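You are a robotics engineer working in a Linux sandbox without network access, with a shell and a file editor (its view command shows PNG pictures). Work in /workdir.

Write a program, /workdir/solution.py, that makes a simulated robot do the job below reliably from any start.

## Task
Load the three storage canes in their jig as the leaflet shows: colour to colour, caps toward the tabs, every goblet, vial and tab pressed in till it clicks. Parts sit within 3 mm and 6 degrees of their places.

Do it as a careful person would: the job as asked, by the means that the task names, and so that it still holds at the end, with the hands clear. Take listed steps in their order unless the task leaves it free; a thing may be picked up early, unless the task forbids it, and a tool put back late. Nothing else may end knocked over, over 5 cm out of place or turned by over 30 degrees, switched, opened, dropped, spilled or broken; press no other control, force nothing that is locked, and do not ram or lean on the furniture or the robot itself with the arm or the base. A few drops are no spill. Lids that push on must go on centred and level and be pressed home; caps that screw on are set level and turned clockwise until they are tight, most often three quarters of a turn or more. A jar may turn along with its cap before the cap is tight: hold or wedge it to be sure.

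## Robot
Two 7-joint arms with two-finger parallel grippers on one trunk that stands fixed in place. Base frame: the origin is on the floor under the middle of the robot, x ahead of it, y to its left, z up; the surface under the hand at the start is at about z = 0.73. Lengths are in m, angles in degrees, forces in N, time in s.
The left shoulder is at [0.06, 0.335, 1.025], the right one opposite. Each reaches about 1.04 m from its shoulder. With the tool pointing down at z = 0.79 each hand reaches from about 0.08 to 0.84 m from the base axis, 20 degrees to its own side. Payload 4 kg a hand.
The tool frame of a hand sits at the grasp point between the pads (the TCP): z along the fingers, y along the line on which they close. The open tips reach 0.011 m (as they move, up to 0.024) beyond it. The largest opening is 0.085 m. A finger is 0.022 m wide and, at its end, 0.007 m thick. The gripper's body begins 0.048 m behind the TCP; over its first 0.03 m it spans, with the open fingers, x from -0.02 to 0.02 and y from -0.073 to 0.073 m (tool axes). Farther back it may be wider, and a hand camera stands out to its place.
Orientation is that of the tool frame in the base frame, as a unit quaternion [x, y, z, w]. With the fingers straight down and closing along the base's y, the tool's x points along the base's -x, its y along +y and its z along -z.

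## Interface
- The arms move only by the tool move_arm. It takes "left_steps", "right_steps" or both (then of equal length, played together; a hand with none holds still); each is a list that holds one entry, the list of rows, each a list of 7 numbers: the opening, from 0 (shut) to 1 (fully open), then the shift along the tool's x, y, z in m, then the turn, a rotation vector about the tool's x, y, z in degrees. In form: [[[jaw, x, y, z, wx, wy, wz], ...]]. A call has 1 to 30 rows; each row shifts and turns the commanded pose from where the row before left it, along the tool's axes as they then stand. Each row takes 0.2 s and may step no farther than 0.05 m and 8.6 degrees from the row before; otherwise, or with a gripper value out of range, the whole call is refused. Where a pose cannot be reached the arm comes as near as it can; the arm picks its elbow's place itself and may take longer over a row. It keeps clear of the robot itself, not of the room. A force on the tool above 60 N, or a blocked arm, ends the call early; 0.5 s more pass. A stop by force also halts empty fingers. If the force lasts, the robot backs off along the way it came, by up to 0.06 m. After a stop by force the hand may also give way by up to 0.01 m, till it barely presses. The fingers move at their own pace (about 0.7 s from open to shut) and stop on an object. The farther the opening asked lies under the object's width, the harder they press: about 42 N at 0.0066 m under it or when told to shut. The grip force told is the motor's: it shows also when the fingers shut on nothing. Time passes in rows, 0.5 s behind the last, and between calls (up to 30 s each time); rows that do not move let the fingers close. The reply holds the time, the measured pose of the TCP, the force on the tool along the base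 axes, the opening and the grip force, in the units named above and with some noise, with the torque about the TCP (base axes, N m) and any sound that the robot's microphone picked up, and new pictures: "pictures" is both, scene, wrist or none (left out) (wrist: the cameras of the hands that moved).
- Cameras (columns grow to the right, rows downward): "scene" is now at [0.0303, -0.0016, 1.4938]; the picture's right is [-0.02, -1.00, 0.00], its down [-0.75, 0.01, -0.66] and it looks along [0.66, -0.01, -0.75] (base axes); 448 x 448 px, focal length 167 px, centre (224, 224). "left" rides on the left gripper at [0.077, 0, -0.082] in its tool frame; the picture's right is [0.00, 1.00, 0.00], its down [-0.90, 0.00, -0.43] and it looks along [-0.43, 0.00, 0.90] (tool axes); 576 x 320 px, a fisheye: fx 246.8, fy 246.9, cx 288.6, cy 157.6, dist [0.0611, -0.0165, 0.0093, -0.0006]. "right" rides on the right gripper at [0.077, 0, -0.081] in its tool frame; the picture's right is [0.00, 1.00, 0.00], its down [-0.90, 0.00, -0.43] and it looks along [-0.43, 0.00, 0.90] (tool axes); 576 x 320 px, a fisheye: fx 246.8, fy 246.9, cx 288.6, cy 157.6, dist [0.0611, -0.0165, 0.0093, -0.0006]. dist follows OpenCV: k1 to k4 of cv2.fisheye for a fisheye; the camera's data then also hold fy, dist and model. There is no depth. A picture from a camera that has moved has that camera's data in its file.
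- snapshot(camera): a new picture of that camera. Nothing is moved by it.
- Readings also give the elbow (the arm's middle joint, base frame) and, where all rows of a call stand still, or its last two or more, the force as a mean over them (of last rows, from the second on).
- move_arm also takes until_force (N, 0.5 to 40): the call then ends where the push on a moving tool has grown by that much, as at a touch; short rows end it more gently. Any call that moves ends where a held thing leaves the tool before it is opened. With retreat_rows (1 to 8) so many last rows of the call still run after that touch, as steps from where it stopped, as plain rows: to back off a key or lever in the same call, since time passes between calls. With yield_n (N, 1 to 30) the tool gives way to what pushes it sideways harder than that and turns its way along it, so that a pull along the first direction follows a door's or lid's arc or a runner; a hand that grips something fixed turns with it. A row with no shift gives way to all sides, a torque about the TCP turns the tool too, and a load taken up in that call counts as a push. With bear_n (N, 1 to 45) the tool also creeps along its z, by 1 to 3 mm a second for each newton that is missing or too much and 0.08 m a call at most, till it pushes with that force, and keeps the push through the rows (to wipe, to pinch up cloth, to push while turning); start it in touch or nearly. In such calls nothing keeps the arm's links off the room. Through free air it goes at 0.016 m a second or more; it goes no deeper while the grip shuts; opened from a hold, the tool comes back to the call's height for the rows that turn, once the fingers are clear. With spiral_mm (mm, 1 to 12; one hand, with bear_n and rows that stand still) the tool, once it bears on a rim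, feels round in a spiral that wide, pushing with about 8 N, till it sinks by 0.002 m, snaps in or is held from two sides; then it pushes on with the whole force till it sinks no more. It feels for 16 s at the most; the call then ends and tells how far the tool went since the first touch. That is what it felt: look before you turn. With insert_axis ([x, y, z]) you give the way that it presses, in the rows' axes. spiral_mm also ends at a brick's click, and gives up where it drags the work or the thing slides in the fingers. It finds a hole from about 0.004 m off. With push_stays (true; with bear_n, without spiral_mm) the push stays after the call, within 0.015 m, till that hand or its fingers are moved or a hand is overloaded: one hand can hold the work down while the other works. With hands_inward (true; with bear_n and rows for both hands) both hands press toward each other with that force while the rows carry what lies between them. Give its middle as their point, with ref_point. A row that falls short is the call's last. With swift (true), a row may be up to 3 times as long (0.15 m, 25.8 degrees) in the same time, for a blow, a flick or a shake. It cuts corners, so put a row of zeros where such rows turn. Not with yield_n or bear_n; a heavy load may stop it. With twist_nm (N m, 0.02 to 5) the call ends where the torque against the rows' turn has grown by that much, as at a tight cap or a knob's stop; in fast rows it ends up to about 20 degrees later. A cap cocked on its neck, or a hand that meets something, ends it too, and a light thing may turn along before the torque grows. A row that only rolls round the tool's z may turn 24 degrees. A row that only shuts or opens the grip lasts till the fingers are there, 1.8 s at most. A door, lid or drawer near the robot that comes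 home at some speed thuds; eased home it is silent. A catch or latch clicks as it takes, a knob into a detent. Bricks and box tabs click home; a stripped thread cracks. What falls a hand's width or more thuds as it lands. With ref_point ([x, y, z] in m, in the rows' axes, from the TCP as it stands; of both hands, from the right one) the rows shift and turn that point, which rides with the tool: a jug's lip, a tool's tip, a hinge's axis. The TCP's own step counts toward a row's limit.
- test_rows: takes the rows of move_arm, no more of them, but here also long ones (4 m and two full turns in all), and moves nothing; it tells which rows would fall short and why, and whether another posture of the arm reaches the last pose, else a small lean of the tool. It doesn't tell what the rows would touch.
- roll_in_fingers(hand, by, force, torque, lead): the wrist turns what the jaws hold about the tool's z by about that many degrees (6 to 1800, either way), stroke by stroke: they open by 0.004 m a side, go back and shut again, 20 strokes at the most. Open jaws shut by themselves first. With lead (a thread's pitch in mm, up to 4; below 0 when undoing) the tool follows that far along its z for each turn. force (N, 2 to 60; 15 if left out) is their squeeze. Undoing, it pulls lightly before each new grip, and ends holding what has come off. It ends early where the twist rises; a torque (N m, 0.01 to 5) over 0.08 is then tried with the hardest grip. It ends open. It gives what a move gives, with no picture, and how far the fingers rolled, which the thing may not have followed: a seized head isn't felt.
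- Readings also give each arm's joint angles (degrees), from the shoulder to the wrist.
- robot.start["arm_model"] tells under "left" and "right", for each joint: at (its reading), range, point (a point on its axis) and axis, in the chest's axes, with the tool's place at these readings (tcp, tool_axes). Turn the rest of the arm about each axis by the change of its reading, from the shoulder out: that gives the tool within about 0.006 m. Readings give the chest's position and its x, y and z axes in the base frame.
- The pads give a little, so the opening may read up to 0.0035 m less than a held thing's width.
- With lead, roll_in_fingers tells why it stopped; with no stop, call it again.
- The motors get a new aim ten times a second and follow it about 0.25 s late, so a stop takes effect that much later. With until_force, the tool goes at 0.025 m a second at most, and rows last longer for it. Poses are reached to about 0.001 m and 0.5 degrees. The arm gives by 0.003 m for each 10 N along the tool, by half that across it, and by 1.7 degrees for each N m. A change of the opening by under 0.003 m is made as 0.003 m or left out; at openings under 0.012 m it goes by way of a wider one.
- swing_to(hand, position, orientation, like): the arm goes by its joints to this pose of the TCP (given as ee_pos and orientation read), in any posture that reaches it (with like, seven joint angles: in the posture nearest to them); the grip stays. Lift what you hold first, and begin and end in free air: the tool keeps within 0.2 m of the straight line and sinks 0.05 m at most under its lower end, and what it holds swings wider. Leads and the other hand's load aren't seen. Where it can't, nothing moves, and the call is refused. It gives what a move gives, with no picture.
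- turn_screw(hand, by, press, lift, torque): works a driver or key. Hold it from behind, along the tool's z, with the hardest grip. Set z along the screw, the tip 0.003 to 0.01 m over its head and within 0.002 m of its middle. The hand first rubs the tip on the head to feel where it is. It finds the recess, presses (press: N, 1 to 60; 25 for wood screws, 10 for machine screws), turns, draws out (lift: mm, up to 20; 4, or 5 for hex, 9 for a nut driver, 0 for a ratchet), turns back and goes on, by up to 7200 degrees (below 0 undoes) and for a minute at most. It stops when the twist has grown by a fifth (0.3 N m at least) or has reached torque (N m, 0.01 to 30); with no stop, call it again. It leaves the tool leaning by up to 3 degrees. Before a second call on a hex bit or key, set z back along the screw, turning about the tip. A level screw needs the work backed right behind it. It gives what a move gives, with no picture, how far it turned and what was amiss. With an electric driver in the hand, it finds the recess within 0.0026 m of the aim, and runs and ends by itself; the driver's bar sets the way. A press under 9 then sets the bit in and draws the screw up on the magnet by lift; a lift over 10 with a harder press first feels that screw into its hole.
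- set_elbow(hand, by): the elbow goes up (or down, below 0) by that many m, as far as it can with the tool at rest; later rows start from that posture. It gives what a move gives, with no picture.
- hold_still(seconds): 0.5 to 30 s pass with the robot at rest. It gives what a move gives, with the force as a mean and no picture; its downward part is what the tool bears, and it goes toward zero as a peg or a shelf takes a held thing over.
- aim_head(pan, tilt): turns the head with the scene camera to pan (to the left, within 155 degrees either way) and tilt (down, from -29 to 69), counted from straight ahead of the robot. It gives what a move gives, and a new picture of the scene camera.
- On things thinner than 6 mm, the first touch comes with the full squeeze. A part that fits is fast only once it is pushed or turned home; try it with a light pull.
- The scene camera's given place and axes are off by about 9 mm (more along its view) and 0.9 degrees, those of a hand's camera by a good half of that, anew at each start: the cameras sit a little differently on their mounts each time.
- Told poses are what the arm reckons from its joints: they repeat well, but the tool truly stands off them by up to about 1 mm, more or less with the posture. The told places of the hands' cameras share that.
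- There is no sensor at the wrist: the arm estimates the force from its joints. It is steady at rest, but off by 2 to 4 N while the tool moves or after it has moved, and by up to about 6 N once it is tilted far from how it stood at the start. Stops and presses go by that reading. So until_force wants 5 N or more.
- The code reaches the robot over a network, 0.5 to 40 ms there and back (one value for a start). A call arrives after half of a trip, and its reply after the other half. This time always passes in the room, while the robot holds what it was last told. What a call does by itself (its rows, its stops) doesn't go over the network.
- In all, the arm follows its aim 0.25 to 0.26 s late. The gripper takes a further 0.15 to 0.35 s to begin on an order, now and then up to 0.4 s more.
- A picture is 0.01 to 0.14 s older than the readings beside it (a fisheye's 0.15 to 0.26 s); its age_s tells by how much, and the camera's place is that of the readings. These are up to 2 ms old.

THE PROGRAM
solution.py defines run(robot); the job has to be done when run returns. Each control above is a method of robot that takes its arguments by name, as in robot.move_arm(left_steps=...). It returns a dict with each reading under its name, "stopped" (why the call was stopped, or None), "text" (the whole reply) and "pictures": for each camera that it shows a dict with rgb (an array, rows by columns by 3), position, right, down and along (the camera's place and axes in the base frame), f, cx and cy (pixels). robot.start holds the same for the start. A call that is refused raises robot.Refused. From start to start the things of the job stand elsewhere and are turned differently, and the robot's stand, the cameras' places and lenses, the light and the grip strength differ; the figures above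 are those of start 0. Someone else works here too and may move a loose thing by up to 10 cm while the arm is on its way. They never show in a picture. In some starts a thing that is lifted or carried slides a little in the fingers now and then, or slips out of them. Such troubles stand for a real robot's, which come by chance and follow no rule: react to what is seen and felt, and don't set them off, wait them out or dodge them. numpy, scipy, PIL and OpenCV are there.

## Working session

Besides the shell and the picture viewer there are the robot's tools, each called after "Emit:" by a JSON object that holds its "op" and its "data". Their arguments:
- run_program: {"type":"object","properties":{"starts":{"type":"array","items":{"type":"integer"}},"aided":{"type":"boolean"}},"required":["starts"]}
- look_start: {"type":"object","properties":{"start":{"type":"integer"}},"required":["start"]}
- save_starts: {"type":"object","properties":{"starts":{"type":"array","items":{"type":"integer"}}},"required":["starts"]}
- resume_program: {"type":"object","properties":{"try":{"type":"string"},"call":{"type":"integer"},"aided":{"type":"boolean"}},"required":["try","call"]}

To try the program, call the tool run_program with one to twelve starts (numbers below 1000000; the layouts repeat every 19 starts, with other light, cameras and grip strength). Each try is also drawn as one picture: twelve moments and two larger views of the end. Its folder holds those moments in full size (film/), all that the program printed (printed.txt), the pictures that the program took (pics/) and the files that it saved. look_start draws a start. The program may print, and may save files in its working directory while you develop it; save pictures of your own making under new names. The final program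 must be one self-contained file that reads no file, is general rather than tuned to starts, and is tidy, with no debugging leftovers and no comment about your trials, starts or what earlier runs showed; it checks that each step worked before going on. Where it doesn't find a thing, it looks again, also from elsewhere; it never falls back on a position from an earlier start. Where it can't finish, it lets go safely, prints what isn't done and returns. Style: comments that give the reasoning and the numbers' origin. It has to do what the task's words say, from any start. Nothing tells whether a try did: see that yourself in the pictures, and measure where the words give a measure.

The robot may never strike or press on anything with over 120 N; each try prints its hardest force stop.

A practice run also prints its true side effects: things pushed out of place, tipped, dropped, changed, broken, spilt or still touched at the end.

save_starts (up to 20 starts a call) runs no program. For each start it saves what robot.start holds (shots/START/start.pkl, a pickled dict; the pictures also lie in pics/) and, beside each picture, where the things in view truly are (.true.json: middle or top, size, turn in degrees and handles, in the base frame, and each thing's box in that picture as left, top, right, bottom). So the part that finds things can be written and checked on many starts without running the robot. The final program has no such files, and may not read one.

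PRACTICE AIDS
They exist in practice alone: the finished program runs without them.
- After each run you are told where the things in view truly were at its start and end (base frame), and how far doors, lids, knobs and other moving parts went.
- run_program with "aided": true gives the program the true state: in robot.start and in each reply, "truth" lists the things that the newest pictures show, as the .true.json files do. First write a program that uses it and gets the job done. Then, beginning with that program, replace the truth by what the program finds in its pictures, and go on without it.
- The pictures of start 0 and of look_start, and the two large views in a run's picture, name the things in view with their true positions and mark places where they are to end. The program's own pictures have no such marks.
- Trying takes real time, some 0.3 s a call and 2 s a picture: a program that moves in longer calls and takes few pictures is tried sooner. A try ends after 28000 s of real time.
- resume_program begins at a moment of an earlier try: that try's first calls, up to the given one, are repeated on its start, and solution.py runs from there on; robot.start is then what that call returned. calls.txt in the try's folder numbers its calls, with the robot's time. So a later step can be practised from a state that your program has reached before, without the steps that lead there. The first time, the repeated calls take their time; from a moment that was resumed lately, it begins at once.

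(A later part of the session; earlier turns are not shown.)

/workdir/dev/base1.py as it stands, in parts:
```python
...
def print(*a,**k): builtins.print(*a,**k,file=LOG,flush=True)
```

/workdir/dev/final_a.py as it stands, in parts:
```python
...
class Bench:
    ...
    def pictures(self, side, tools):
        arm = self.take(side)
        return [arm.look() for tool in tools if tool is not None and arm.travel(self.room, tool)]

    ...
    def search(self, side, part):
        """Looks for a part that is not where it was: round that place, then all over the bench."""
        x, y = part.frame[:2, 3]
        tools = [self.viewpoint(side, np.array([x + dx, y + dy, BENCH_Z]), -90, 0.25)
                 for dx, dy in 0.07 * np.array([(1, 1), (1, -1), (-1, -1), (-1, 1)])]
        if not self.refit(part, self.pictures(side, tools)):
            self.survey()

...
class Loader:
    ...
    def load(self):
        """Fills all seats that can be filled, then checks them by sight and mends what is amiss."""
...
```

```bash
cd /workdir && cat > dev/story.py <<'E'
"""Reconstructs a run's course from the heights of its pictures.
c = close view, g = last look before a grasp, l = line-up view, S = search view, B = bench survey, J = jig view"""
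import glob, json, sys, re
import numpy as np
for d in sys.argv[1:]:
    ps = sorted(glob.glob(d + '/pics/*.json'), key=lambda p: int(p.split('/')[-1].split('_')[0]))
    calls = [l.split() for l in open(d + '/calls.txt')]
    out = []
    for p in ps:
        j = json.load(open(p)); n = int(p.split('/')[-1].split('_')[0])
        out.append((n, p.split('_')[-1][0], round((j['position'][2] - 0.73) * 1000), j['position']))
    print(d, len(out))
    print(' '.join(f"{n}{s}:{h}" for n, s, h, _ in out))
E
python3 dev/story.py runs/022_start103 | fold -w 200
```

```text
runs/022_start103 211
0l:403 0s:747 0r:335 6r:218 9r:219 13r:218 17r:218 20r:218 24r:273 27r:270 31r:268 34r:266 38r:268 41r:268 45r:268 48r:268 53l:220 57l:220 61l:220 65l:220 68l:266 72l:267 75l:270 79l:270 82l:270 86l:2
70 91r:190 94r:190 98r:186 104r:170 114r:174 117r:174 127r:187 130r:187 134r:186 137r:186 140r:181 143r:180 150r:159 160r:165 163r:164 173r:187 176r:187 179r:186 183r:190 186r:181 189r:186 196r:157 20
6r:162 209r:162 223r:187 226r:187 229r:186 233r:175 236r:175 239r:175 244r:138 254r:153 257r:152 269r:174 272r:174 275r:174 281r:139 291r:153 294r:154 310r:174 314r:186 317r:175 324r:138 334r:153 337r
:154 355r:174 358r:174 361r:174 367r:139 377r:153 380r:153 394r:175 397r:185 400r:180 404l:177 407l:177 411l:176 416l:137 431l:176 434l:176 437l:177 443l:139 450l:176 453l:176 456l:176 462l:140 477l:1
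76 480l:176 483l:177 489l:140 498l:155 501l:154 517l:176 520l:176 523l:176 529l:138 538l:154 541l:154 560l:176 563l:176 566l:176 572l:140 582l:155 585l:155 602l:182 605l:181 609l:181 615l:140 630l:188
 633l:192 636l:184 642l:105 659l:177 662l:176 665l:176 671l:140 680l:155 683l:155 699l:176 703l:176 706l:176 712l:140 721l:154 724l:154 744l:177 747l:184 750l:176 756l:140 767l:156 770l:156 785l:184 7
89l:181 792l:181 798l:144 807l:154 810l:154 831r:179 834r:182 837r:181 843r:122 852r:153 855r:153 874r:174 877r:174 880r:175 886r:161 901r:177 904r:177 907r:176 914r:126 923r:142 926r:142 943r:175 946
r:175 949r:165 955r:121 971r:176 974r:176 977r:176 983r:152 992r:170 995r:169 1012r:174 1015r:174 1018r:174 1024r:140 1038r:174 1041r:175 1044r:175 1051r:108 1067r:178 1070r:177 1073r:178 1079r:141 10
89r:248 1092r:249 1095r:249 1098r:249 1102r:178 1105r:178 1108r:178 1113r:112 1117r:177 1120r:177 1124r:178 1127r:178 1130r:178 1133r:178 1138r:113 1155r:175 1158r:174 1161r:175 1167r:105 1182r:177 11
85r:177 1188r:177 1194r:152 1203r:170 1206r:170 1225r:168 1228r:169 1231r:168 1234r:168 1237r:168 1240r:169
```

Emit:
{"op": "run_program", "data": {"starts": [112,113,114,115,116,117,118]}}

```text
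start 112: the program ran to its end; ended at 1414 s after 1000 calls; force stops 0; side effects: none; picture: runs/023_start112/film.png
truly, at the start (base frame, m): red storage cane middle [0.753, 0.058, 0.745], turned 89.0 degrees; blue storage cane middle [0.665, -0.09, 0.748], turned -91.0 degrees; green storage cane middle [0.705, -0.091, 0.748], turned -91.0 degrees; red straw goblet middle [0.833, -0.41, 0.736], turned 99.0 degrees; red practice vial middle [0.34, 0.071, 0.736], turned -51.0 degrees; red practice vial middle [0.622, 0.169, 0.74], turned 145.0 degrees; red practice vial middle [0.428, 0.138, 0.736], turned -93.0 degrees; red cane tab middle [0.745, -0.314, 0.736], turned 55.0 degrees; blue straw goblet middle [0.344, -0.217, 0.736], turned 28.0 degrees; blue practice vial middle [0.617, 0.272, 0.736], turned -5.0 degrees; blue practice vial middle [0.404, -0.127, 0.736], turned 90.0 degrees; blue practice vial middle [0.649, 0.096, 0.739], turned 104.0 degrees; blue cane tab middle [0.676, -0.348, 0.736], turned 103.0 degrees; green straw goblet middle [0.557, -0.52, 0.736], turned 49.0 degrees; green practice vial middle [0.837, 0.26, 0.736], turned -30.0 degrees; green practice vial middle [0.445, -0.136, 0.736], turned -81.0 degrees
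truly, at the end (base frame, m): red storage cane middle [0.511, -0.101, 0.754], turned -90.0 degrees; blue storage cane middle [0.557, -0.101, 0.754], turned -90.0 degrees; green storage cane middle [0.603, -0.101, 0.754], turned -90.0 degrees; red straw goblet middle [0.511, -0.013, 0.756], turned -90.0 degrees; red practice vial middle [0.511, -0.195, 0.756], turned -90.0 degrees; red practice vial middle [0.511, -0.091, 0.756], turned -90.0 degrees; red practice vial middle [0.511, -0.143, 0.756], turned -90.0 degrees; red cane tab middle [0.511, -0.232, 0.759], turned 90.0 degrees; blue straw goblet middle [0.557, -0.013, 0.756], turned -90.0 degrees; blue practice vial middle [0.557, -0.143, 0.756], turned -90.0 degrees; blue practice vial middle [0.557, -0.195, 0.756], turned -90.0 degrees; blue practice vial middle [0.557, -0.091, 0.756], turned -90.0 degrees; blue cane tab middle [0.557, -0.232, 0.759], turned 91.0 degrees; green straw goblet middle [0.603, -0.013, 0.756], turned -90.0 degrees; green practice vial middle [0.603, -0.143, 0.756], turned -90.0 degrees; green practice vial middle [0.603, -0.195, 0.756], turned -90.0 degrees

start 113: the program ran to its end; ended at 1590 s after 1086 calls; force stops 0; side effects: none; picture: runs/023_start113/film.png
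truly, at the start (base frame, m): red storage cane middle [0.81, -0.05, 0.748], turned -90.0 degrees; blue storage cane middle [0.699, -0.091, 0.738], turned 92.0 degrees; green storage cane middle [0.77, -0.05, 0.748], turned -90.0 degrees; red straw goblet middle [0.416, -0.119, 0.736], turned -16.0 degrees; red practice vial middle [0.51, 0.05, 0.736], turned 79.0 degrees; red practice vial middle [0.702, 0.133, 0.736], turned -24.0 degrees; red practice vial middle [0.771, 0.216, 0.736], turned 70.0 degrees; red cane tab middle [0.78, -0.366, 0.736], turned 173.0 degrees; blue straw goblet middle [0.449, -0.284, 0.736], turned -62.0 degrees; blue practice vial middle [0.628, 0.136, 0.736], turned -155.0 degrees; blue practice vial middle [0.894, 0.205, 0.736], turned -68.0 degrees; blue practice vial middle [0.79, 0.37, 0.736], turned 70.0 degrees; blue cane tab middle [0.645, -0.232, 0.736], turned 16.0 degrees; green straw goblet middle [0.664, -0.389, 0.74], turned -111.0 degrees; green practice vial middle [0.786, 0.138, 0.736], turned 104.0 degrees; green practice vial middle [0.624, 0.32, 0.736], turned -1.0 degrees
truly, at the end (base frame, m): red storage cane middle [0.561, -0.05, 0.754], turned -90.0 degrees; blue storage cane middle [0.607, -0.05, 0.754], turned -90.0 degrees; green storage cane middle [0.653, -0.05, 0.754], turned -90.0 degrees; red straw goblet middle [0.561, 0.038, 0.756], turned -89.0 degrees; red practice vial middle [0.561, -0.144, 0.756], turned -90.0 degrees; red practice vial middle [0.561, -0.092, 0.756], turned -90.0 degrees; red practice vial middle [0.561, -0.04, 0.756], turned -90.0 degrees; red cane tab middle [0.561, -0.181, 0.759], turned 90.0 degrees; blue straw goblet middle [0.607, 0.038, 0.756], turned -89.0 degrees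; blue practice vial middle [0.607, -0.144, 0.756], turned -90.0 degrees; blue practice vial middle [0.607, -0.092, 0.756], turned -90.0 degrees; blue practice vial middle [0.607, -0.04, 0.756], turned -90.0 degrees; blue cane tab middle [0.607, -0.181, 0.759], turned 90.0 degrees; green straw goblet middle [0.653, 0.038, 0.756], turned -90.0 degrees; green practice vial middle [0.653, -0.092, 0.756], turned -90.0 degrees; green practice vial middle [0.653, -0.04, 0.756], turned -90.0 degrees

start 114: the program ran to its end; ended at 1542 s after 1127 calls; force stops 0; side effects: none; picture: runs/023_start114/film.png
truly, at the start (base frame, m): red storage cane middle [0.81, -0.05, 0.748], turned -90.0 degrees; blue storage cane middle [0.73, -0.05, 0.748], turned -90.0 degrees; green storage cane middle [0.77, -0.05, 0.748], turned -90.0 degrees; red straw goblet middle [0.475, -0.047, 0.736], turned -49.0 degrees; red practice vial middle [0.479, 0.148, 0.736], turned 131.0 degrees; red practice vial middle [0.702, 0.236, 0.74], turned -132.0 degrees; red practice vial middle [0.36, -0.005, 0.736], turned 154.0 degrees; red cane tab middle [0.507, -0.26, 0.736], turned 45.0 degrees; blue straw goblet middle [0.563, -0.389, 0.739], turned -112.0 degrees; blue practice vial middle [0.675, 0.118, 0.744], turned -1.0 degrees; blue practice vial middle [0.477, 0.267, 0.736], turned -66.0 degrees; blue practice vial middle [0.59, -0.133, 0.744], turned 97.0 degrees; blue cane tab middle [0.695, -0.198, 0.736], turned -75.0 degrees; green straw goblet middle [0.672, -0.045, 0.744], turned -96.0 degrees; green practice vial middle [0.775, 0.231, 0.736], turned -80.0 degrees; green practice vial middle [0.623, -0.065, 0.744], turned -95.0 degrees
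truly, at the end (base frame, m): red storage cane middle [0.561, -0.051, 0.754], turned -90.0 degrees; blue storage cane middle [0.607, -0.051, 0.754], turned -90.0 degrees; green storage cane middle [0.653, -0.051, 0.754], turned -90.0 degrees; red straw goblet middle [0.561, 0.037, 0.756], turned -90.0 degrees; red practice vial middle [0.561, -0.093, 0.756], turned -90.0 degrees; red practice vial middle [0.561, -0.041, 0.756], turned -90.0 degrees; red practice vial middle [0.561, -0.145, 0.756], turned -90.0 degrees; red cane tab middle [0.561, -0.182, 0.759], turned 89.0 degrees; blue straw goblet middle [0.607, 0.037, 0.756], turned -90.0 degrees; blue practice vial middle [0.607, -0.145, 0.756], turned -90.0 degrees; blue practice vial middle [0.607, -0.041, 0.756], turned -90.0 degrees; blue practice vial middle [0.607, -0.093, 0.756], turned -90.0 degrees; blue cane tab middle [0.607, -0.182, 0.759], turned 90.0 degrees; green straw goblet middle [0.653, 0.037, 0.756], turned -90.0 degrees; green practice vial middle [0.653, -0.041, 0.756], turned -90.0 degrees; green practice vial middle [0.653, -0.145, 0.756], turned -90.0 degrees

start 115: the program ran to its end; ended at 1449 s after 1063 calls; force stops 0; side effects: none; picture: runs/023_start115/film.png
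truly, at the start (base frame, m): red storage cane middle [0.804, -0.148, 0.748], turned -86.0 degrees; blue storage cane middle [0.72, -0.244, 0.747], turned -87.0 degrees; green storage cane middle [0.764, -0.151, 0.748], turned -86.0 degrees; red straw goblet middle [0.52, -0.457, 0.739], turned 170.0 degrees; red practice vial middle [0.788, 0.236, 0.736], turned -114.0 degrees; red practice vial middle [0.386, 0.061, 0.736], turned 119.0 degrees; red practice vial middle [0.427, 0.211, 0.736], turned 49.0 degrees; red cane tab middle [0.826, -0.438, 0.736], turned 135.0 degrees; blue straw goblet middle [0.493, -0.254, 0.736], turned -59.0 degrees; blue practice vial middle [0.531, -0.045, 0.744], turned 108.0 degrees; blue practice vial middle [0.431, -0.171, 0.736], turned 177.0 degrees; blue practice vial middle [0.731, 0.042, 0.74], turned -48.0 degrees; blue cane tab middle [0.458, -0.415, 0.736], turned -137.0 degrees; green straw goblet middle [0.524, -0.33, 0.736], turned 174.0 degrees; green practice vial middle [0.81, 0.094, 0.736], turned 74.0 degrees; green practice vial middle [0.681, -0.048, 0.744], turned -134.0 degrees
truly, at the end (base frame, m): red storage cane middle [0.561, -0.151, 0.754], turned -90.0 degrees; blue storage cane middle [0.607, -0.15, 0.754], turned -90.0 degrees; green storage cane middle [0.653, -0.151, 0.754], turned -90.0 degrees; red straw goblet middle [0.561, -0.063, 0.756], turned -90.0 degrees; red practice vial middle [0.561, -0.141, 0.756], turned -90.0 degrees; red practice vial middle [0.561, -0.245, 0.756], turned -90.0 degrees; red practice vial middle [0.561, -0.193, 0.756], turned -90.0 degrees; red cane tab middle [0.561, -0.282, 0.759], turned 89.0 degrees; blue straw goblet middle [0.607, -0.062, 0.756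], turned -90.0 degrees; blue practice vial middle [0.607, -0.192, 0.756], turned -90.0 degrees; blue practice vial middle [0.607, -0.244, 0.756], turned -90.0 degrees; blue practice vial middle [0.607, -0.14, 0.756], turned -90.0 degrees; blue cane tab middle [0.607, -0.281, 0.759], turned 90.0 degrees; green straw goblet middle [0.653, -0.063, 0.756], turned -90.0 degrees; green practice vial middle [0.653, -0.245, 0.756], turned -90.0 degrees; green practice vial middle [0.653, -0.193, 0.756], turned -90.0 degrees

start 116: the program ran to its end; ended at 1399 s after 1007 calls; force stops 0; side effects: none; picture: runs/023_start116/film.png
truly, at the start (base frame, m): red storage cane middle [0.76, -0.05, 0.748], turned -90.0 degrees; blue storage cane middle [0.68, -0.05, 0.748], turned -90.0 degrees; green storage cane middle [0.72, -0.05, 0.748], turned -90.0 degrees; red straw goblet middle [0.646, -0.32, 0.736], turned 90.0 degrees; red practice vial middle [0.445, 0.229, 0.736], turned -143.0 degrees; red practice vial middle [0.706, 0.145, 0.736], turned 90.0 degrees; red practice vial middle [0.853, 0.255, 0.736], turned 20.0 degrees; red cane tab middle [0.723, -0.255, 0.736], turned -61.0 degrees; blue straw goblet middle [0.622, -0.196, 0.744], turned -90.0 degrees; blue practice vial middle [0.648, 0.246, 0.744], turned -58.0 degrees; blue practice vial middle [0.58, -0.058, 0.744], turned 65.0 degrees; blue practice vial middle [0.361, 0.247, 0.736], turned 178.0 degrees; blue cane tab middle [0.391, -0.219, 0.736], turned -148.0 degrees; green straw goblet middle [0.517, -0.46, 0.736], turned -151.0 degrees; green practice vial middle [0.431, 0.035, 0.736], turned 90.0 degrees; green practice vial middle [0.76, 0.227, 0.736], turned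 -70.0 degrees
truly, at the end (base frame, m): red storage cane middle [0.511, -0.049, 0.754], turned -90.0 degrees; blue storage cane middle [0.557, -0.051, 0.754], turned -90.0 degrees; green storage cane middle [0.603, -0.05, 0.754], turned -90.0 degrees; red straw goblet middle [0.511, 0.039, 0.756], turned -90.0 degrees; red practice vial middle [0.511, -0.039, 0.756], turned -90.0 degrees; red practice vial middle [0.511, -0.143, 0.756], turned -90.0 degrees; red practice vial middle [0.511, -0.091, 0.756], turned -90.0 degrees; red cane tab middle [0.511, -0.18, 0.759], turned 90.0 degrees; blue straw goblet middle [0.557, 0.037, 0.756], turned -90.0 degrees; blue practice vial middle [0.557, -0.041, 0.756], turned -90.0 degrees; blue practice vial middle [0.557, -0.145, 0.756], turned -90.0 degrees; blue practice vial middle [0.557, -0.093, 0.756], turned -90.0 degrees; blue cane tab middle [0.557, -0.182, 0.759], turned 89.0 degrees; green straw goblet middle [0.603, 0.038, 0.756], turned -90.0 degrees; green practice vial middle [0.603, -0.144, 0.756], turned -90.0 degrees; green practice vial middle [0.603, -0.092, 0.756], turned -90.0 degrees

start 117: the program ran to its end; ended at 1412 s after 1000 calls; force stops 0; side effects: none; picture: runs/023_start117/film.png
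truly, at the start (base frame, m): red storage cane middle [0.76, -0.05, 0.748], turned -90.0 degrees; blue storage cane middle [0.68, -0.05, 0.748], turned -90.0 degrees; green storage cane middle [0.72, -0.05, 0.748], turned -90.0 degrees; red straw goblet middle [0.642, -0.412, 0.736], turned 90.0 degrees; red practice vial middle [0.735, 0.249, 0.736], turned -45.0 degrees; red practice vial middle [0.352, 0.095, 0.736], turned 119.0 degrees; red practice vial middle [0.46, 0.028, 0.74], turned 19.0 degrees; red cane tab middle [0.691, -0.245, 0.736], turned 107.0 degrees; blue straw goblet middle [0.406, -0.311, 0.736], turned 40.0 degrees; blue practice vial middle [0.871, 0.233, 0.736], turned 134.0 degrees; blue practice vial middle [0.767, 0.193, 0.736], turned -90.0 degrees; blue practice vial middle [0.564, 0.25, 0.748], turned -4.0 degrees; blue cane tab middle [0.46, -0.405, 0.736], turned -98.0 degrees; green straw goblet middle [0.339, -0.125, 0.736], turned 137.0 degrees; green practice vial middle [0.644, 0.102, 0.736], turned -90.0 degrees; green practice vial middle [0.427, 0.187, 0.736], turned 126.0 degrees
truly, at the end (base frame, m): red storage cane middle [0.511, -0.05, 0.754], turned -90.0 degrees; blue storage cane middle [0.557, -0.049, 0.754], turned -90.0 degrees; green storage cane middle [0.603, -0.05, 0.754], turned -90.0 degrees; red straw goblet middle [0.511, 0.038, 0.756], turned -90.0 degrees; red practice vial middle [0.511, -0.04, 0.756], turned -90.0 degrees; red practice vial middle [0.511, -0.092, 0.756], turned -90.0 degrees; red practice vial middle [0.511, -0.144, 0.756], turned -90.0 degrees; red cane tab middle [0.511, -0.181, 0.759], turned 90.0 degrees; blue straw goblet middle [0.557, 0.039, 0.756], turned -90.0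 degrees; blue practice vial middle [0.557, -0.143, 0.756], turned -90.0 degrees; blue practice vial middle [0.557, -0.091, 0.756], turned -90.0 degrees; blue practice vial middle [0.557, -0.039, 0.756], turned -90.0 degrees; blue cane tab middle [0.557, -0.18, 0.759], turned 90.0 degrees; green straw goblet middle [0.603, 0.038, 0.756], turned -90.0 degrees; green practice vial middle [0.603, -0.144, 0.756], turned -90.0 degrees; green practice vial middle [0.603, -0.092, 0.756], turned -90.0 degrees

start 118: the program ran to its end; ended at 1359 s after 999 calls; force stops 0; side effects: none; picture: runs/023_start118/film.png
truly, at the start (base frame, m): red storage cane middle [0.76, -0.15, 0.748], turned -90.0 degrees; blue storage cane middle [0.68, -0.15, 0.748], turned -90.0 degrees; green storage cane middle [0.644, -0.132, 0.74], turned -90.0 degrees; red straw goblet middle [0.758, -0.41, 0.736], turned 23.0 degrees; red practice vial middle [0.391, 0.005, 0.736], turned -169.0 degrees; red practice vial middle [0.475, -0.24, 0.743], turned -5.0 degrees; red practice vial middle [0.671, 0.06, 0.74], turned -49.0 degrees; red cane tab middle [0.458, -0.194, 0.736], turned -106.0 degrees; blue straw goblet middle [0.303, -0.348, 0.736], turned -90.0 degrees; blue practice vial middle [0.528, -0.129, 0.744], turned -91.0 degrees; blue practice vial middle [0.771, 0.148, 0.736], turned -83.0 degrees; blue practice vial middle [0.426, 0.052, 0.736], turned 6.0 degrees; blue cane tab middle [0.682, -0.35, 0.736], turned -85.0 degrees; green straw goblet middle [0.306, -0.189, 0.736], turned -50.0 degrees; green practice vial middle [0.73, 0.075, 0.736], turned -114.0 degrees; green practice vial middle [0.54, -0.022, 0.744], turned -84.0 degrees
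truly, at the end (base frame, m): red storage cane middle [0.511, -0.151, 0.754], turned -90.0 degrees; blue storage cane middle [0.557, -0.15, 0.754], turned -90.0 degrees; green storage cane middle [0.603, -0.149, 0.754], turned -90.0 degrees; red straw goblet middle [0.511, -0.063, 0.756], turned -90.0 degrees; red practice vial middle [0.511, -0.193, 0.756], turned -90.0 degrees; red practice vial middle [0.511, -0.245, 0.756], turned -90.0 degrees; red practice vial middle [0.511, -0.141, 0.756], turned -90.0 degrees; red cane tab middle [0.511, -0.282, 0.759], turned 90.0 degrees; blue straw goblet middle [0.557, -0.062, 0.756], turned -90.0 degrees; blue practice vial middle [0.557, -0.244, 0.756], turned -90.0 degrees; blue practice vial middle [0.557, -0.14, 0.756], turned -90.0 degrees; blue practice vial middle [0.557, -0.192, 0.756], turned -90.0 degrees; blue cane tab middle [0.557, -0.281, 0.759], turned 90.0 degrees; green straw goblet middle [0.603, -0.061, 0.756], turned -90.0 degrees; green practice vial middle [0.603, -0.191, 0.756], turned -90.0 degrees; green practice vial middle [0.603, -0.243, 0.756], turned -90.0 degrees
```

```bash
cd /workdir && md5sum solution.py runs/023_start118/solution.py runs/022_start100/solution.py && for d in runs/023_start1*; do echo "$d printed: $(wc -c < $d/printed.txt)"; done
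python3 - <<'E'
import glob,cv2,json,numpy as np
tiles=[]
num=lambda p:int(p.split('/')[-1].split('_')[0])
for d in sorted(glob.glob('runs/023_start1*')):
    ps=sorted(glob.glob(d+'/pics/*.png'),key=num)
    row=[]
    for p in (ps[-6],ps[-4],ps[-2]):
        im=cv2.imread(p)[0:230,60:516].copy()
        cv2.putText(im,d[-3:]+' '+p.split('/')[-1],(4,14),0,0.45,(0,255,255),1)
        row.append(im)
    tiles.append(np.hstack(row))
cv2.imwrite('dev/end023_0.png',np.vstack(tiles[:4])); cv2.imwrite('dev/end023_1.png',np.vstack(tiles[4:]))
# search views: high pictures after the first survey
for d in sorted(glob.glob('runs/02[23]_start1??')):
    ps=sorted(glob.glob(d+'/pics/*.json'),key=num)[3:]
    h=[round((json.load(open(p))['position'][2]-0.73)*1000) for p in ps]
    k=next(i for i,v in enumerate(h) if v<205)
    groups=[];i=k
    while i<len(h):
        if h[i]>212:
            j=i
            while j<len(h) and h[j]>212:j+=1
            groups.append((num(ps[i]),j-i,h[i-4:i],num(ps[i])-num(ps[i-1]))); i=j
        else:i+=1
    print(d[-3:],len(h),'last looks',sum(v<150 for v in h),groups)
E
```

```text
f29072a8ad32acda1b32a563694001f6  solution.py
f29072a8ad32acda1b32a563694001f6  runs/023_start118/solution.py
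f29072a8ad32acda1b32a563694001f6  runs/022_start100/solution.py
runs/023_start112 printed: 0
runs/023_start113 printed: 0
runs/023_start114 printed: 0
runs/023_start115 printed: 0
runs/023_start116 printed: 0
runs/023_start117 printed: 0
runs/023_start118 printed: 0
100 194 last looks 20 []
101 170 last looks 18 []
102 173 last looks 23 []
103 208 last looks 27 [(1089, 4, [178, 177, 178, 141], 10)]
104 174 last looks 16 []
105 188 last looks 23 [(872, 4, [177, 176, 177, 171], 4)]
106 185 last looks 25 []
107 195 last looks 30 []
108 174 last looks 22 []
109 186 last looks 23 []
110 189 last looks 23 []
111 182 last looks 25 [(363, 4, [171, 174, 175, 124], 11)]
112 173 last looks 24 []
113 189 last looks 24 []
114 200 last looks 28 [(841, 4, [176, 176, 176, 138], 11)]
115 182 last looks 21 []
116 178 last looks 29 []
117 178 last looks 22 [(506, 4, [189, 188, 188, 151], 11)]
118 180 last looks 21 []
```

View /workdir/dev/end023_0.png

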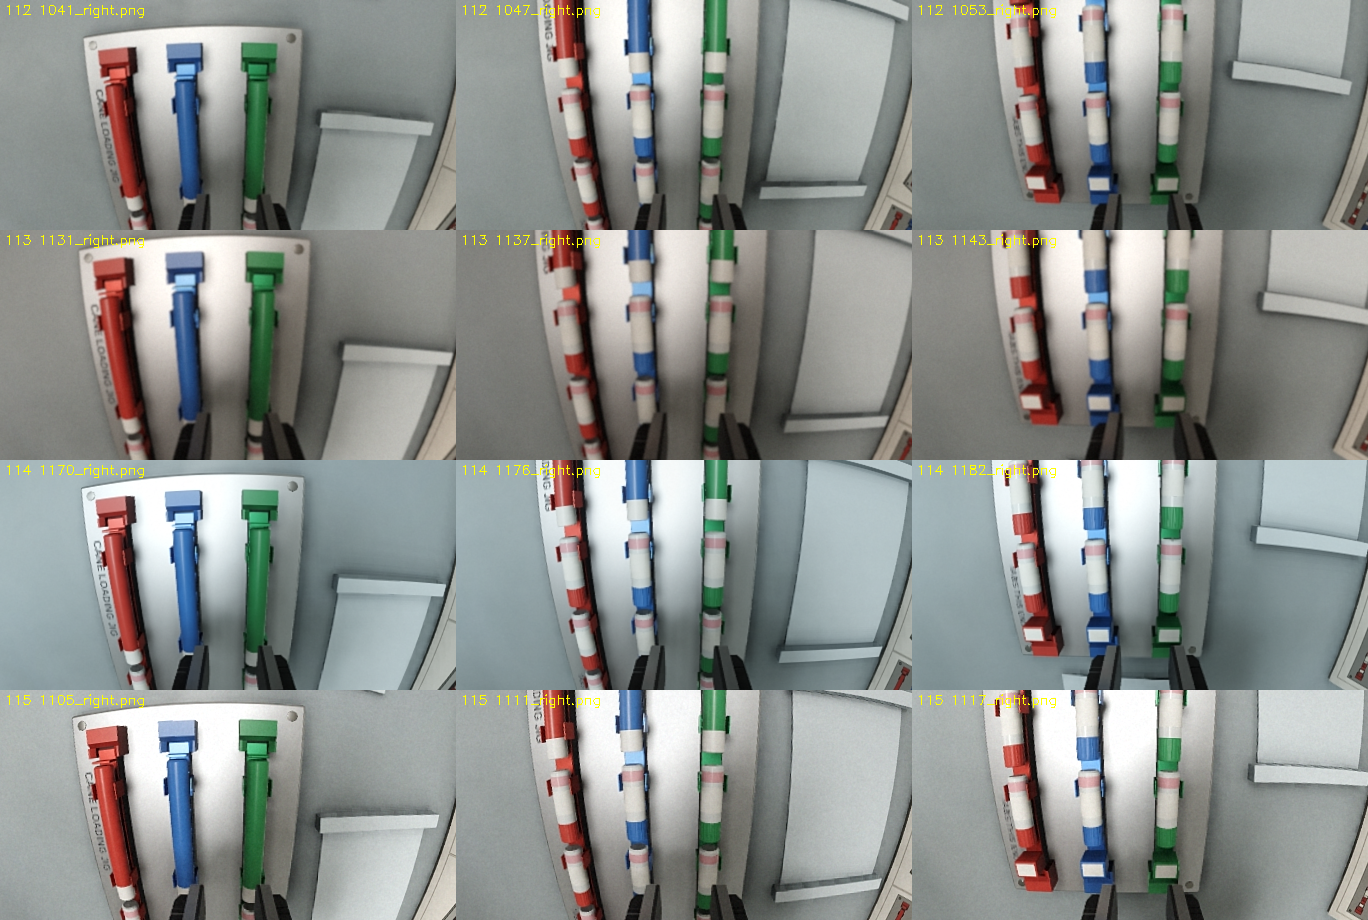

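View /workdir/dev/end023_1.png

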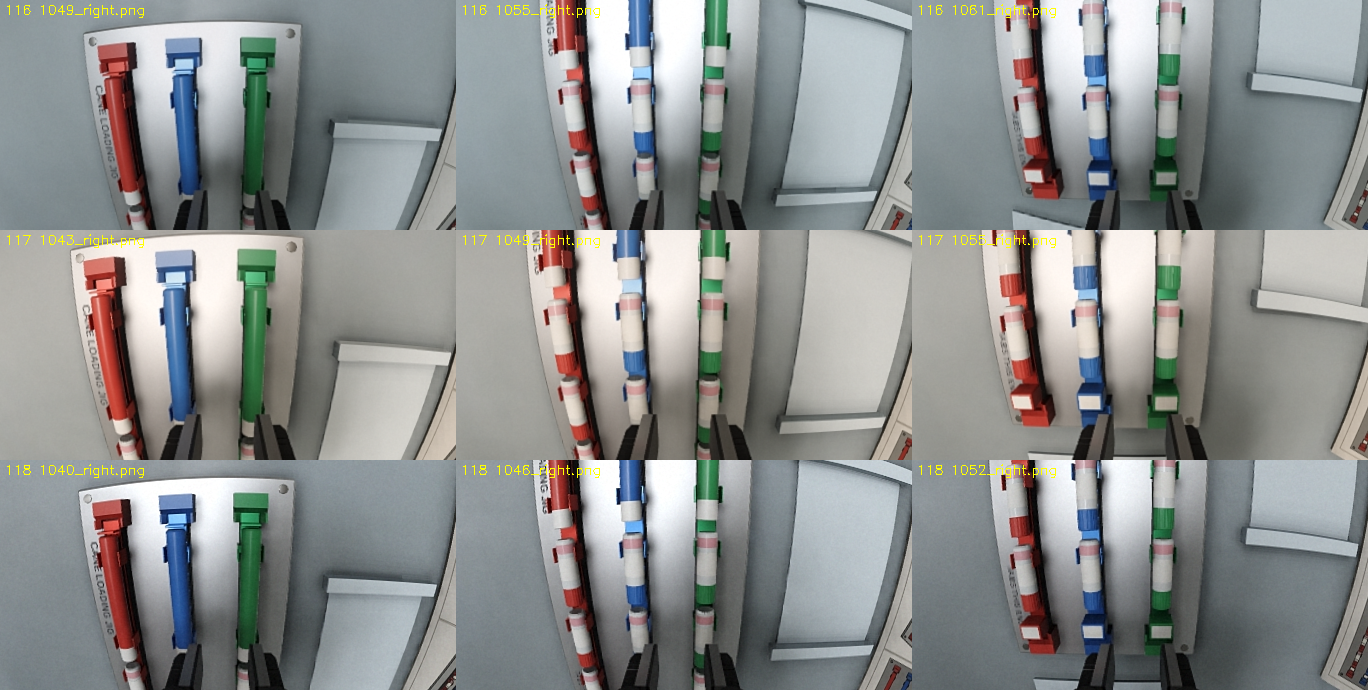

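```bash
cd /workdir && python3 - <<'E'
import glob,cv2,json,re,numpy as np,collections
num=lambda p:int(p.split('/')[-1].split('_')[0])
tot=collections.Counter()
for d in sorted(glob.glob('runs/02[23]_start1??')):
    ps=sorted(glob.glob(d+'/pics/*.json'),key=num)[3:]
    h=[round((json.load(open(p))['position'][2]-0.73)*1000) for p in ps]
    seq=''.join({'move_arm':'m','swing_to':'s','snapshot':'P'}[l.split()[3]] for l in open(d+'/calls.txt'))
    gaps=seq.split('P')   # gaps[i] precedes picture i
    odd=[]
    for i in range(len(ps)):
        # a last look: reached by swing, guarded move and a rest
        if re.search(r'smm$',gaps[i]) and re.match(r'm',gaps[i+1]) and not (i+1<len(ps) and gaps[i+1]=='mm' and re.search(r'm{5,}s+mm$',gaps[i])):
            g=re.sub('s+','s',gaps[i+1])
            tot[g]+=1
            if g.count('s')==1 and g.endswith('sm'): odd.append((num(ps[i]),g,h[i+1]))
    print(d[-3:],odd)
print(tot.most_common())
rows=[]
for d,n in (('022_start103',1089),('022_start105',872),('022_start111',363),('023_start114',841),('023_start117',506)):
    ps=sorted(glob.glob(f'runs/{d}/pics/*.png'),key=num); k=[num(p) for p in ps].index(n)
    row=[]
    for p in (ps[k-3],ps[k-1],ps[k+5]):
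        im=cv2.imread(p)[0:250,60:516].copy(); cv2.putText(im,d[-3:]+' '+p.split('/')[-1],(4,14),0,0.45,(0,255,255),1); row.append(im)
    rows.append(np.hstack(row))
cv2.imwrite('dev/searches.png',np.vstack(rows))
E
```

```text
100 []
101 []
102 []
103 [(443, 'mmmmsm', 176), (1113, 'msm', 177)]
104 []
105 []
106 [(613, 'msm', 177)]
107 [(678, 'msm', 177)]
108 []
109 [(451, 'mmmmmmsm', 189)]
110 []
111 []
112 []
113 []
114 [(436, 'msm', 174)]
115 [(343, 'mmmmsm', 175)]
116 []
117 []
118 [(543, 'msm', 174)]
[('mmmmmsmm', 343), ('mmmmmsmmmmmsm', 150), ('msm', 5), ('mmmmmsmsm', 4), ('mmmmsm', 2), ('mmmmmmsm', 1)]
```

View /workdir/dev/searches.png

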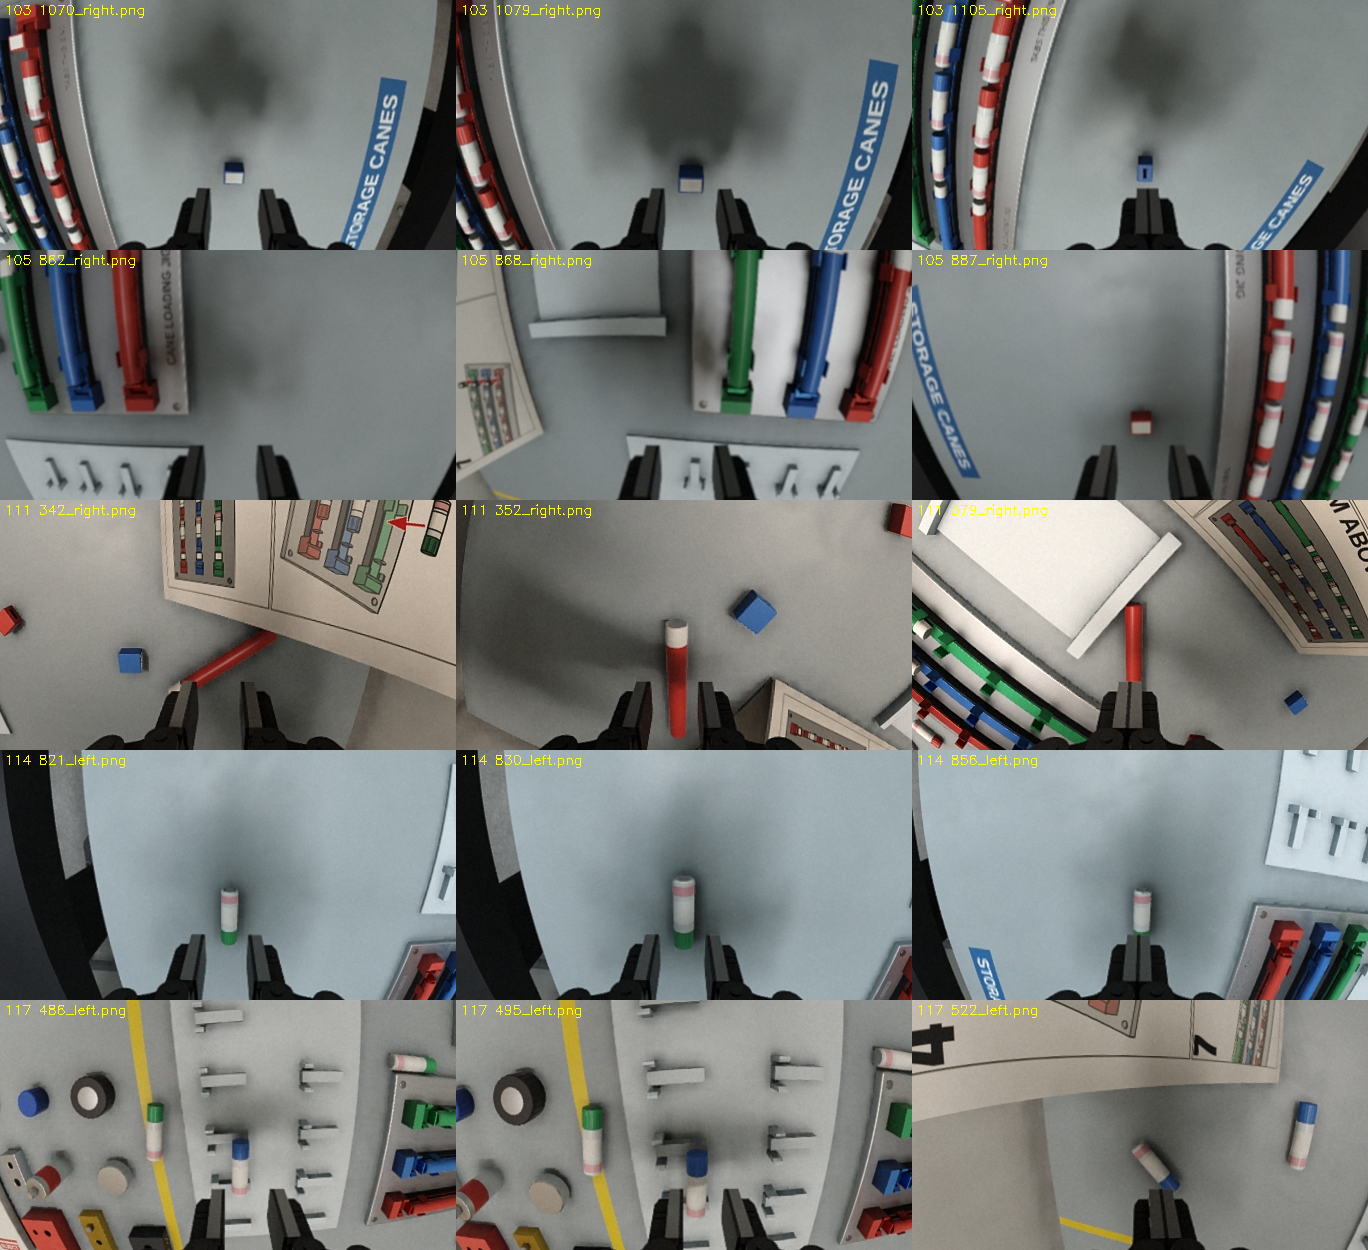

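```bash
cd /workdir && python3 dev/story.py runs/022_start105 | fold -w 200 | tail -7; python3 - <<'E'
import glob,cv2,numpy as np
num=lambda p:int(p.split('/')[-1].split('_')[0])
ps=sorted(glob.glob('runs/022_start105/pics/*.png'),key=num); k=[num(p) for p in ps].index(872)
ims=[]
for p in ps[k-9:k+9]:
    im=cv2.imread(p)[0:250,60:516].copy(); cv2.putText(im,p.split('/')[-1],(4,14),0,0.45,(0,255,255),1); ims.append(im)
cv2.imwrite('dev/s105.png',np.vstack([np.hstack(ims[i:i+3]) for i in range(0,18,3)]))
E
```

```text
11r:185 214r:181 217r:180 224r:147 234r:151 237r:151 251r:186 254r:186 257r:186 260r:179 263r:174 267r:174 272r:137 282r:153 285r:153 298r:174 301r:182 304r:175 310r:150 321r:167 324r:167 341r:174 344
r:186 347r:175 354r:140 363r:153 366r:154 380l:178 383l:178 387l:178 393l:133 402l:153 405l:153 422l:180 425l:180 429l:180 434l:142 449l:177 452l:176 455l:176 460l:142 469l:156 472l:155 489l:176 492l:
176 495l:176 501l:140 511l:155 514l:155 525l:176 528l:176 531l:176 538l:140 547l:155 550l:155 568l:177 571l:177 574l:177 580l:141 589l:155 592l:155 611l:178 614l:177 617l:177 623l:137 632l:154 636l:15
4 651l:177 654l:177 657l:176 663l:137 678l:177 681l:184 684l:177 690l:150 700l:167 703l:167 717l:184 720l:184 723l:177 728l:157 744l:177 747l:176 750l:176 755l:139 764l:155 767l:155 783l:176 786l:176 
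789l:176 795l:142 804l:155 807l:155 825r:174 828r:174 831r:173 837r:103 853r:177 856r:178 859r:177 862r:176 865r:177 868r:171 872r:255 875r:249 878r:248 881r:248 884r:176 887r:176 890r:176 896r:124 90
5r:142 908r:142 923r:176 926r:176 929r:176 935r:107 951r:177 954r:178 957r:177 963r:153 972r:169 975r:169 993r:186 997r:174 1000r:174 1007r:134 1021r:174 1024r:174 1027r:174 1033r:108 1050r:177 1053r:
178 1056r:177 1062r:141 1071r:157 1074r:157 1088r:168 1092r:169 1095r:168 1098r:168 1101r:169 1104r:168
```

View /workdir/dev/s105.png

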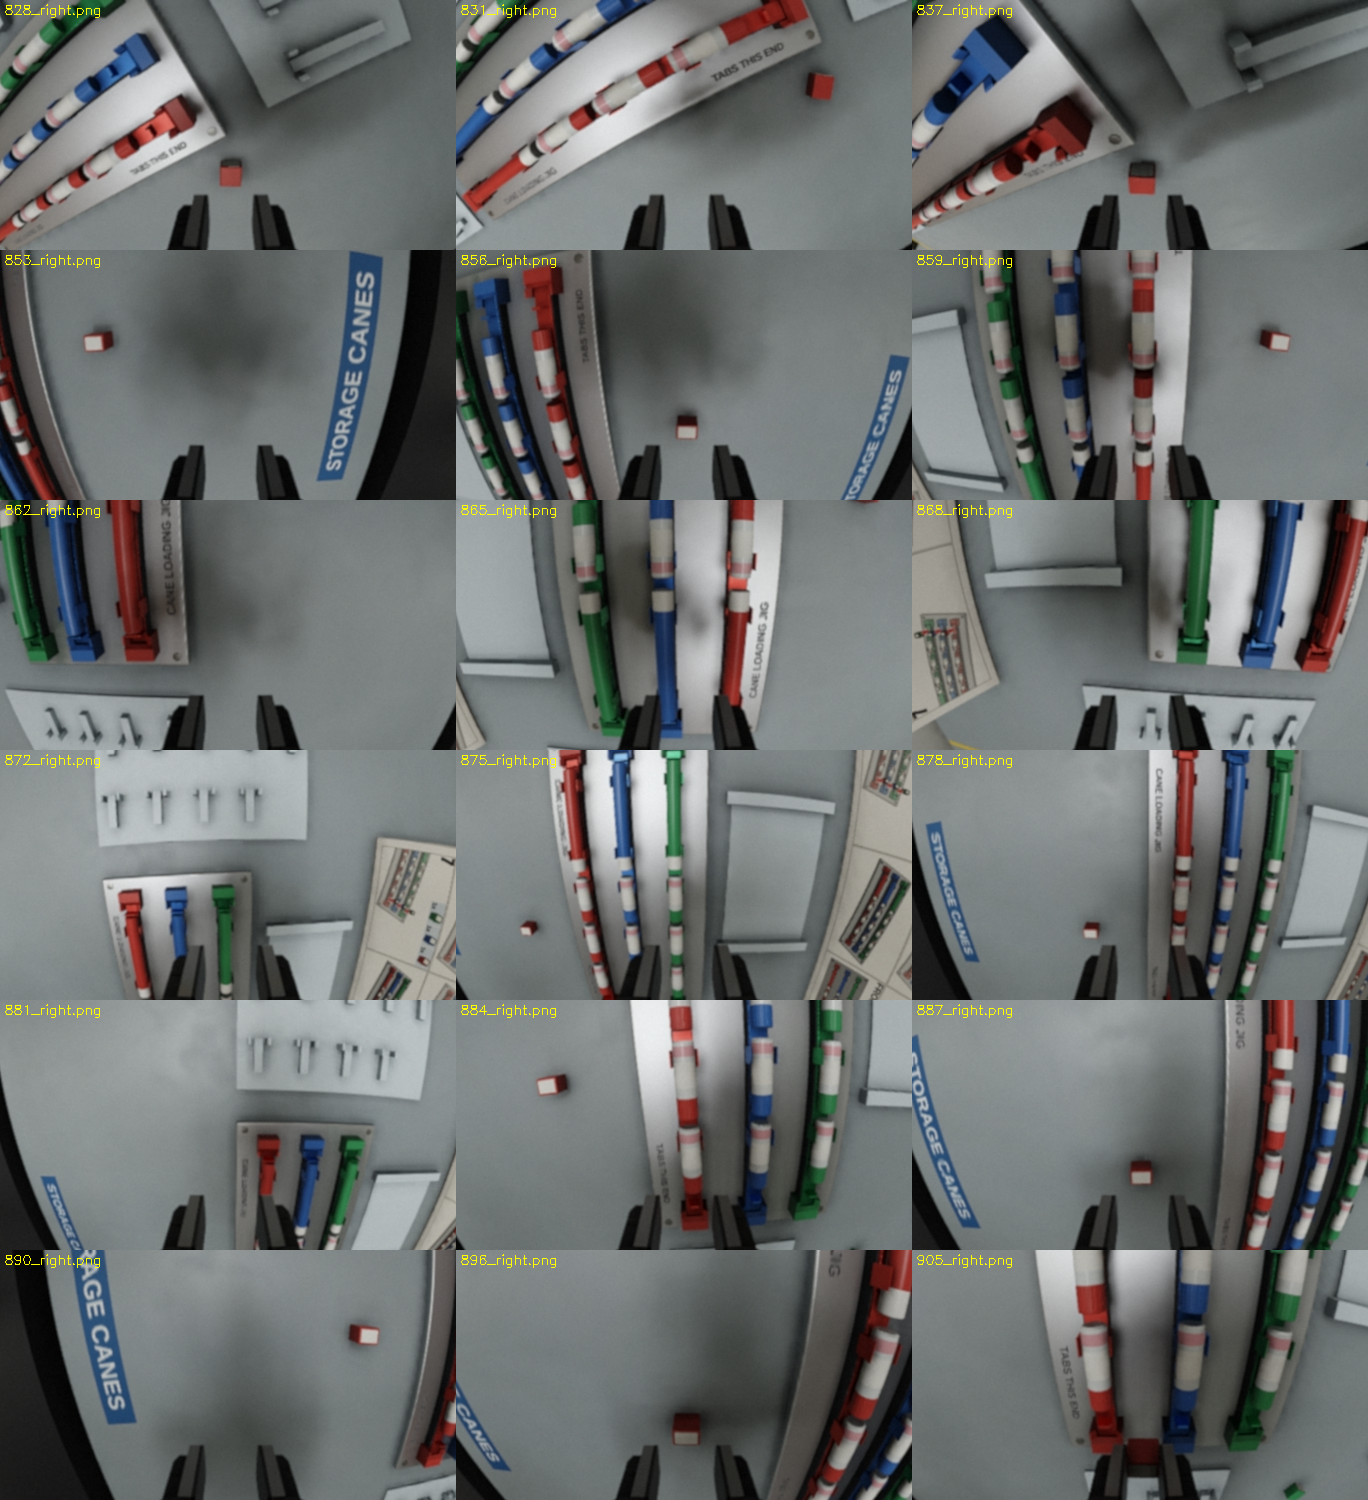

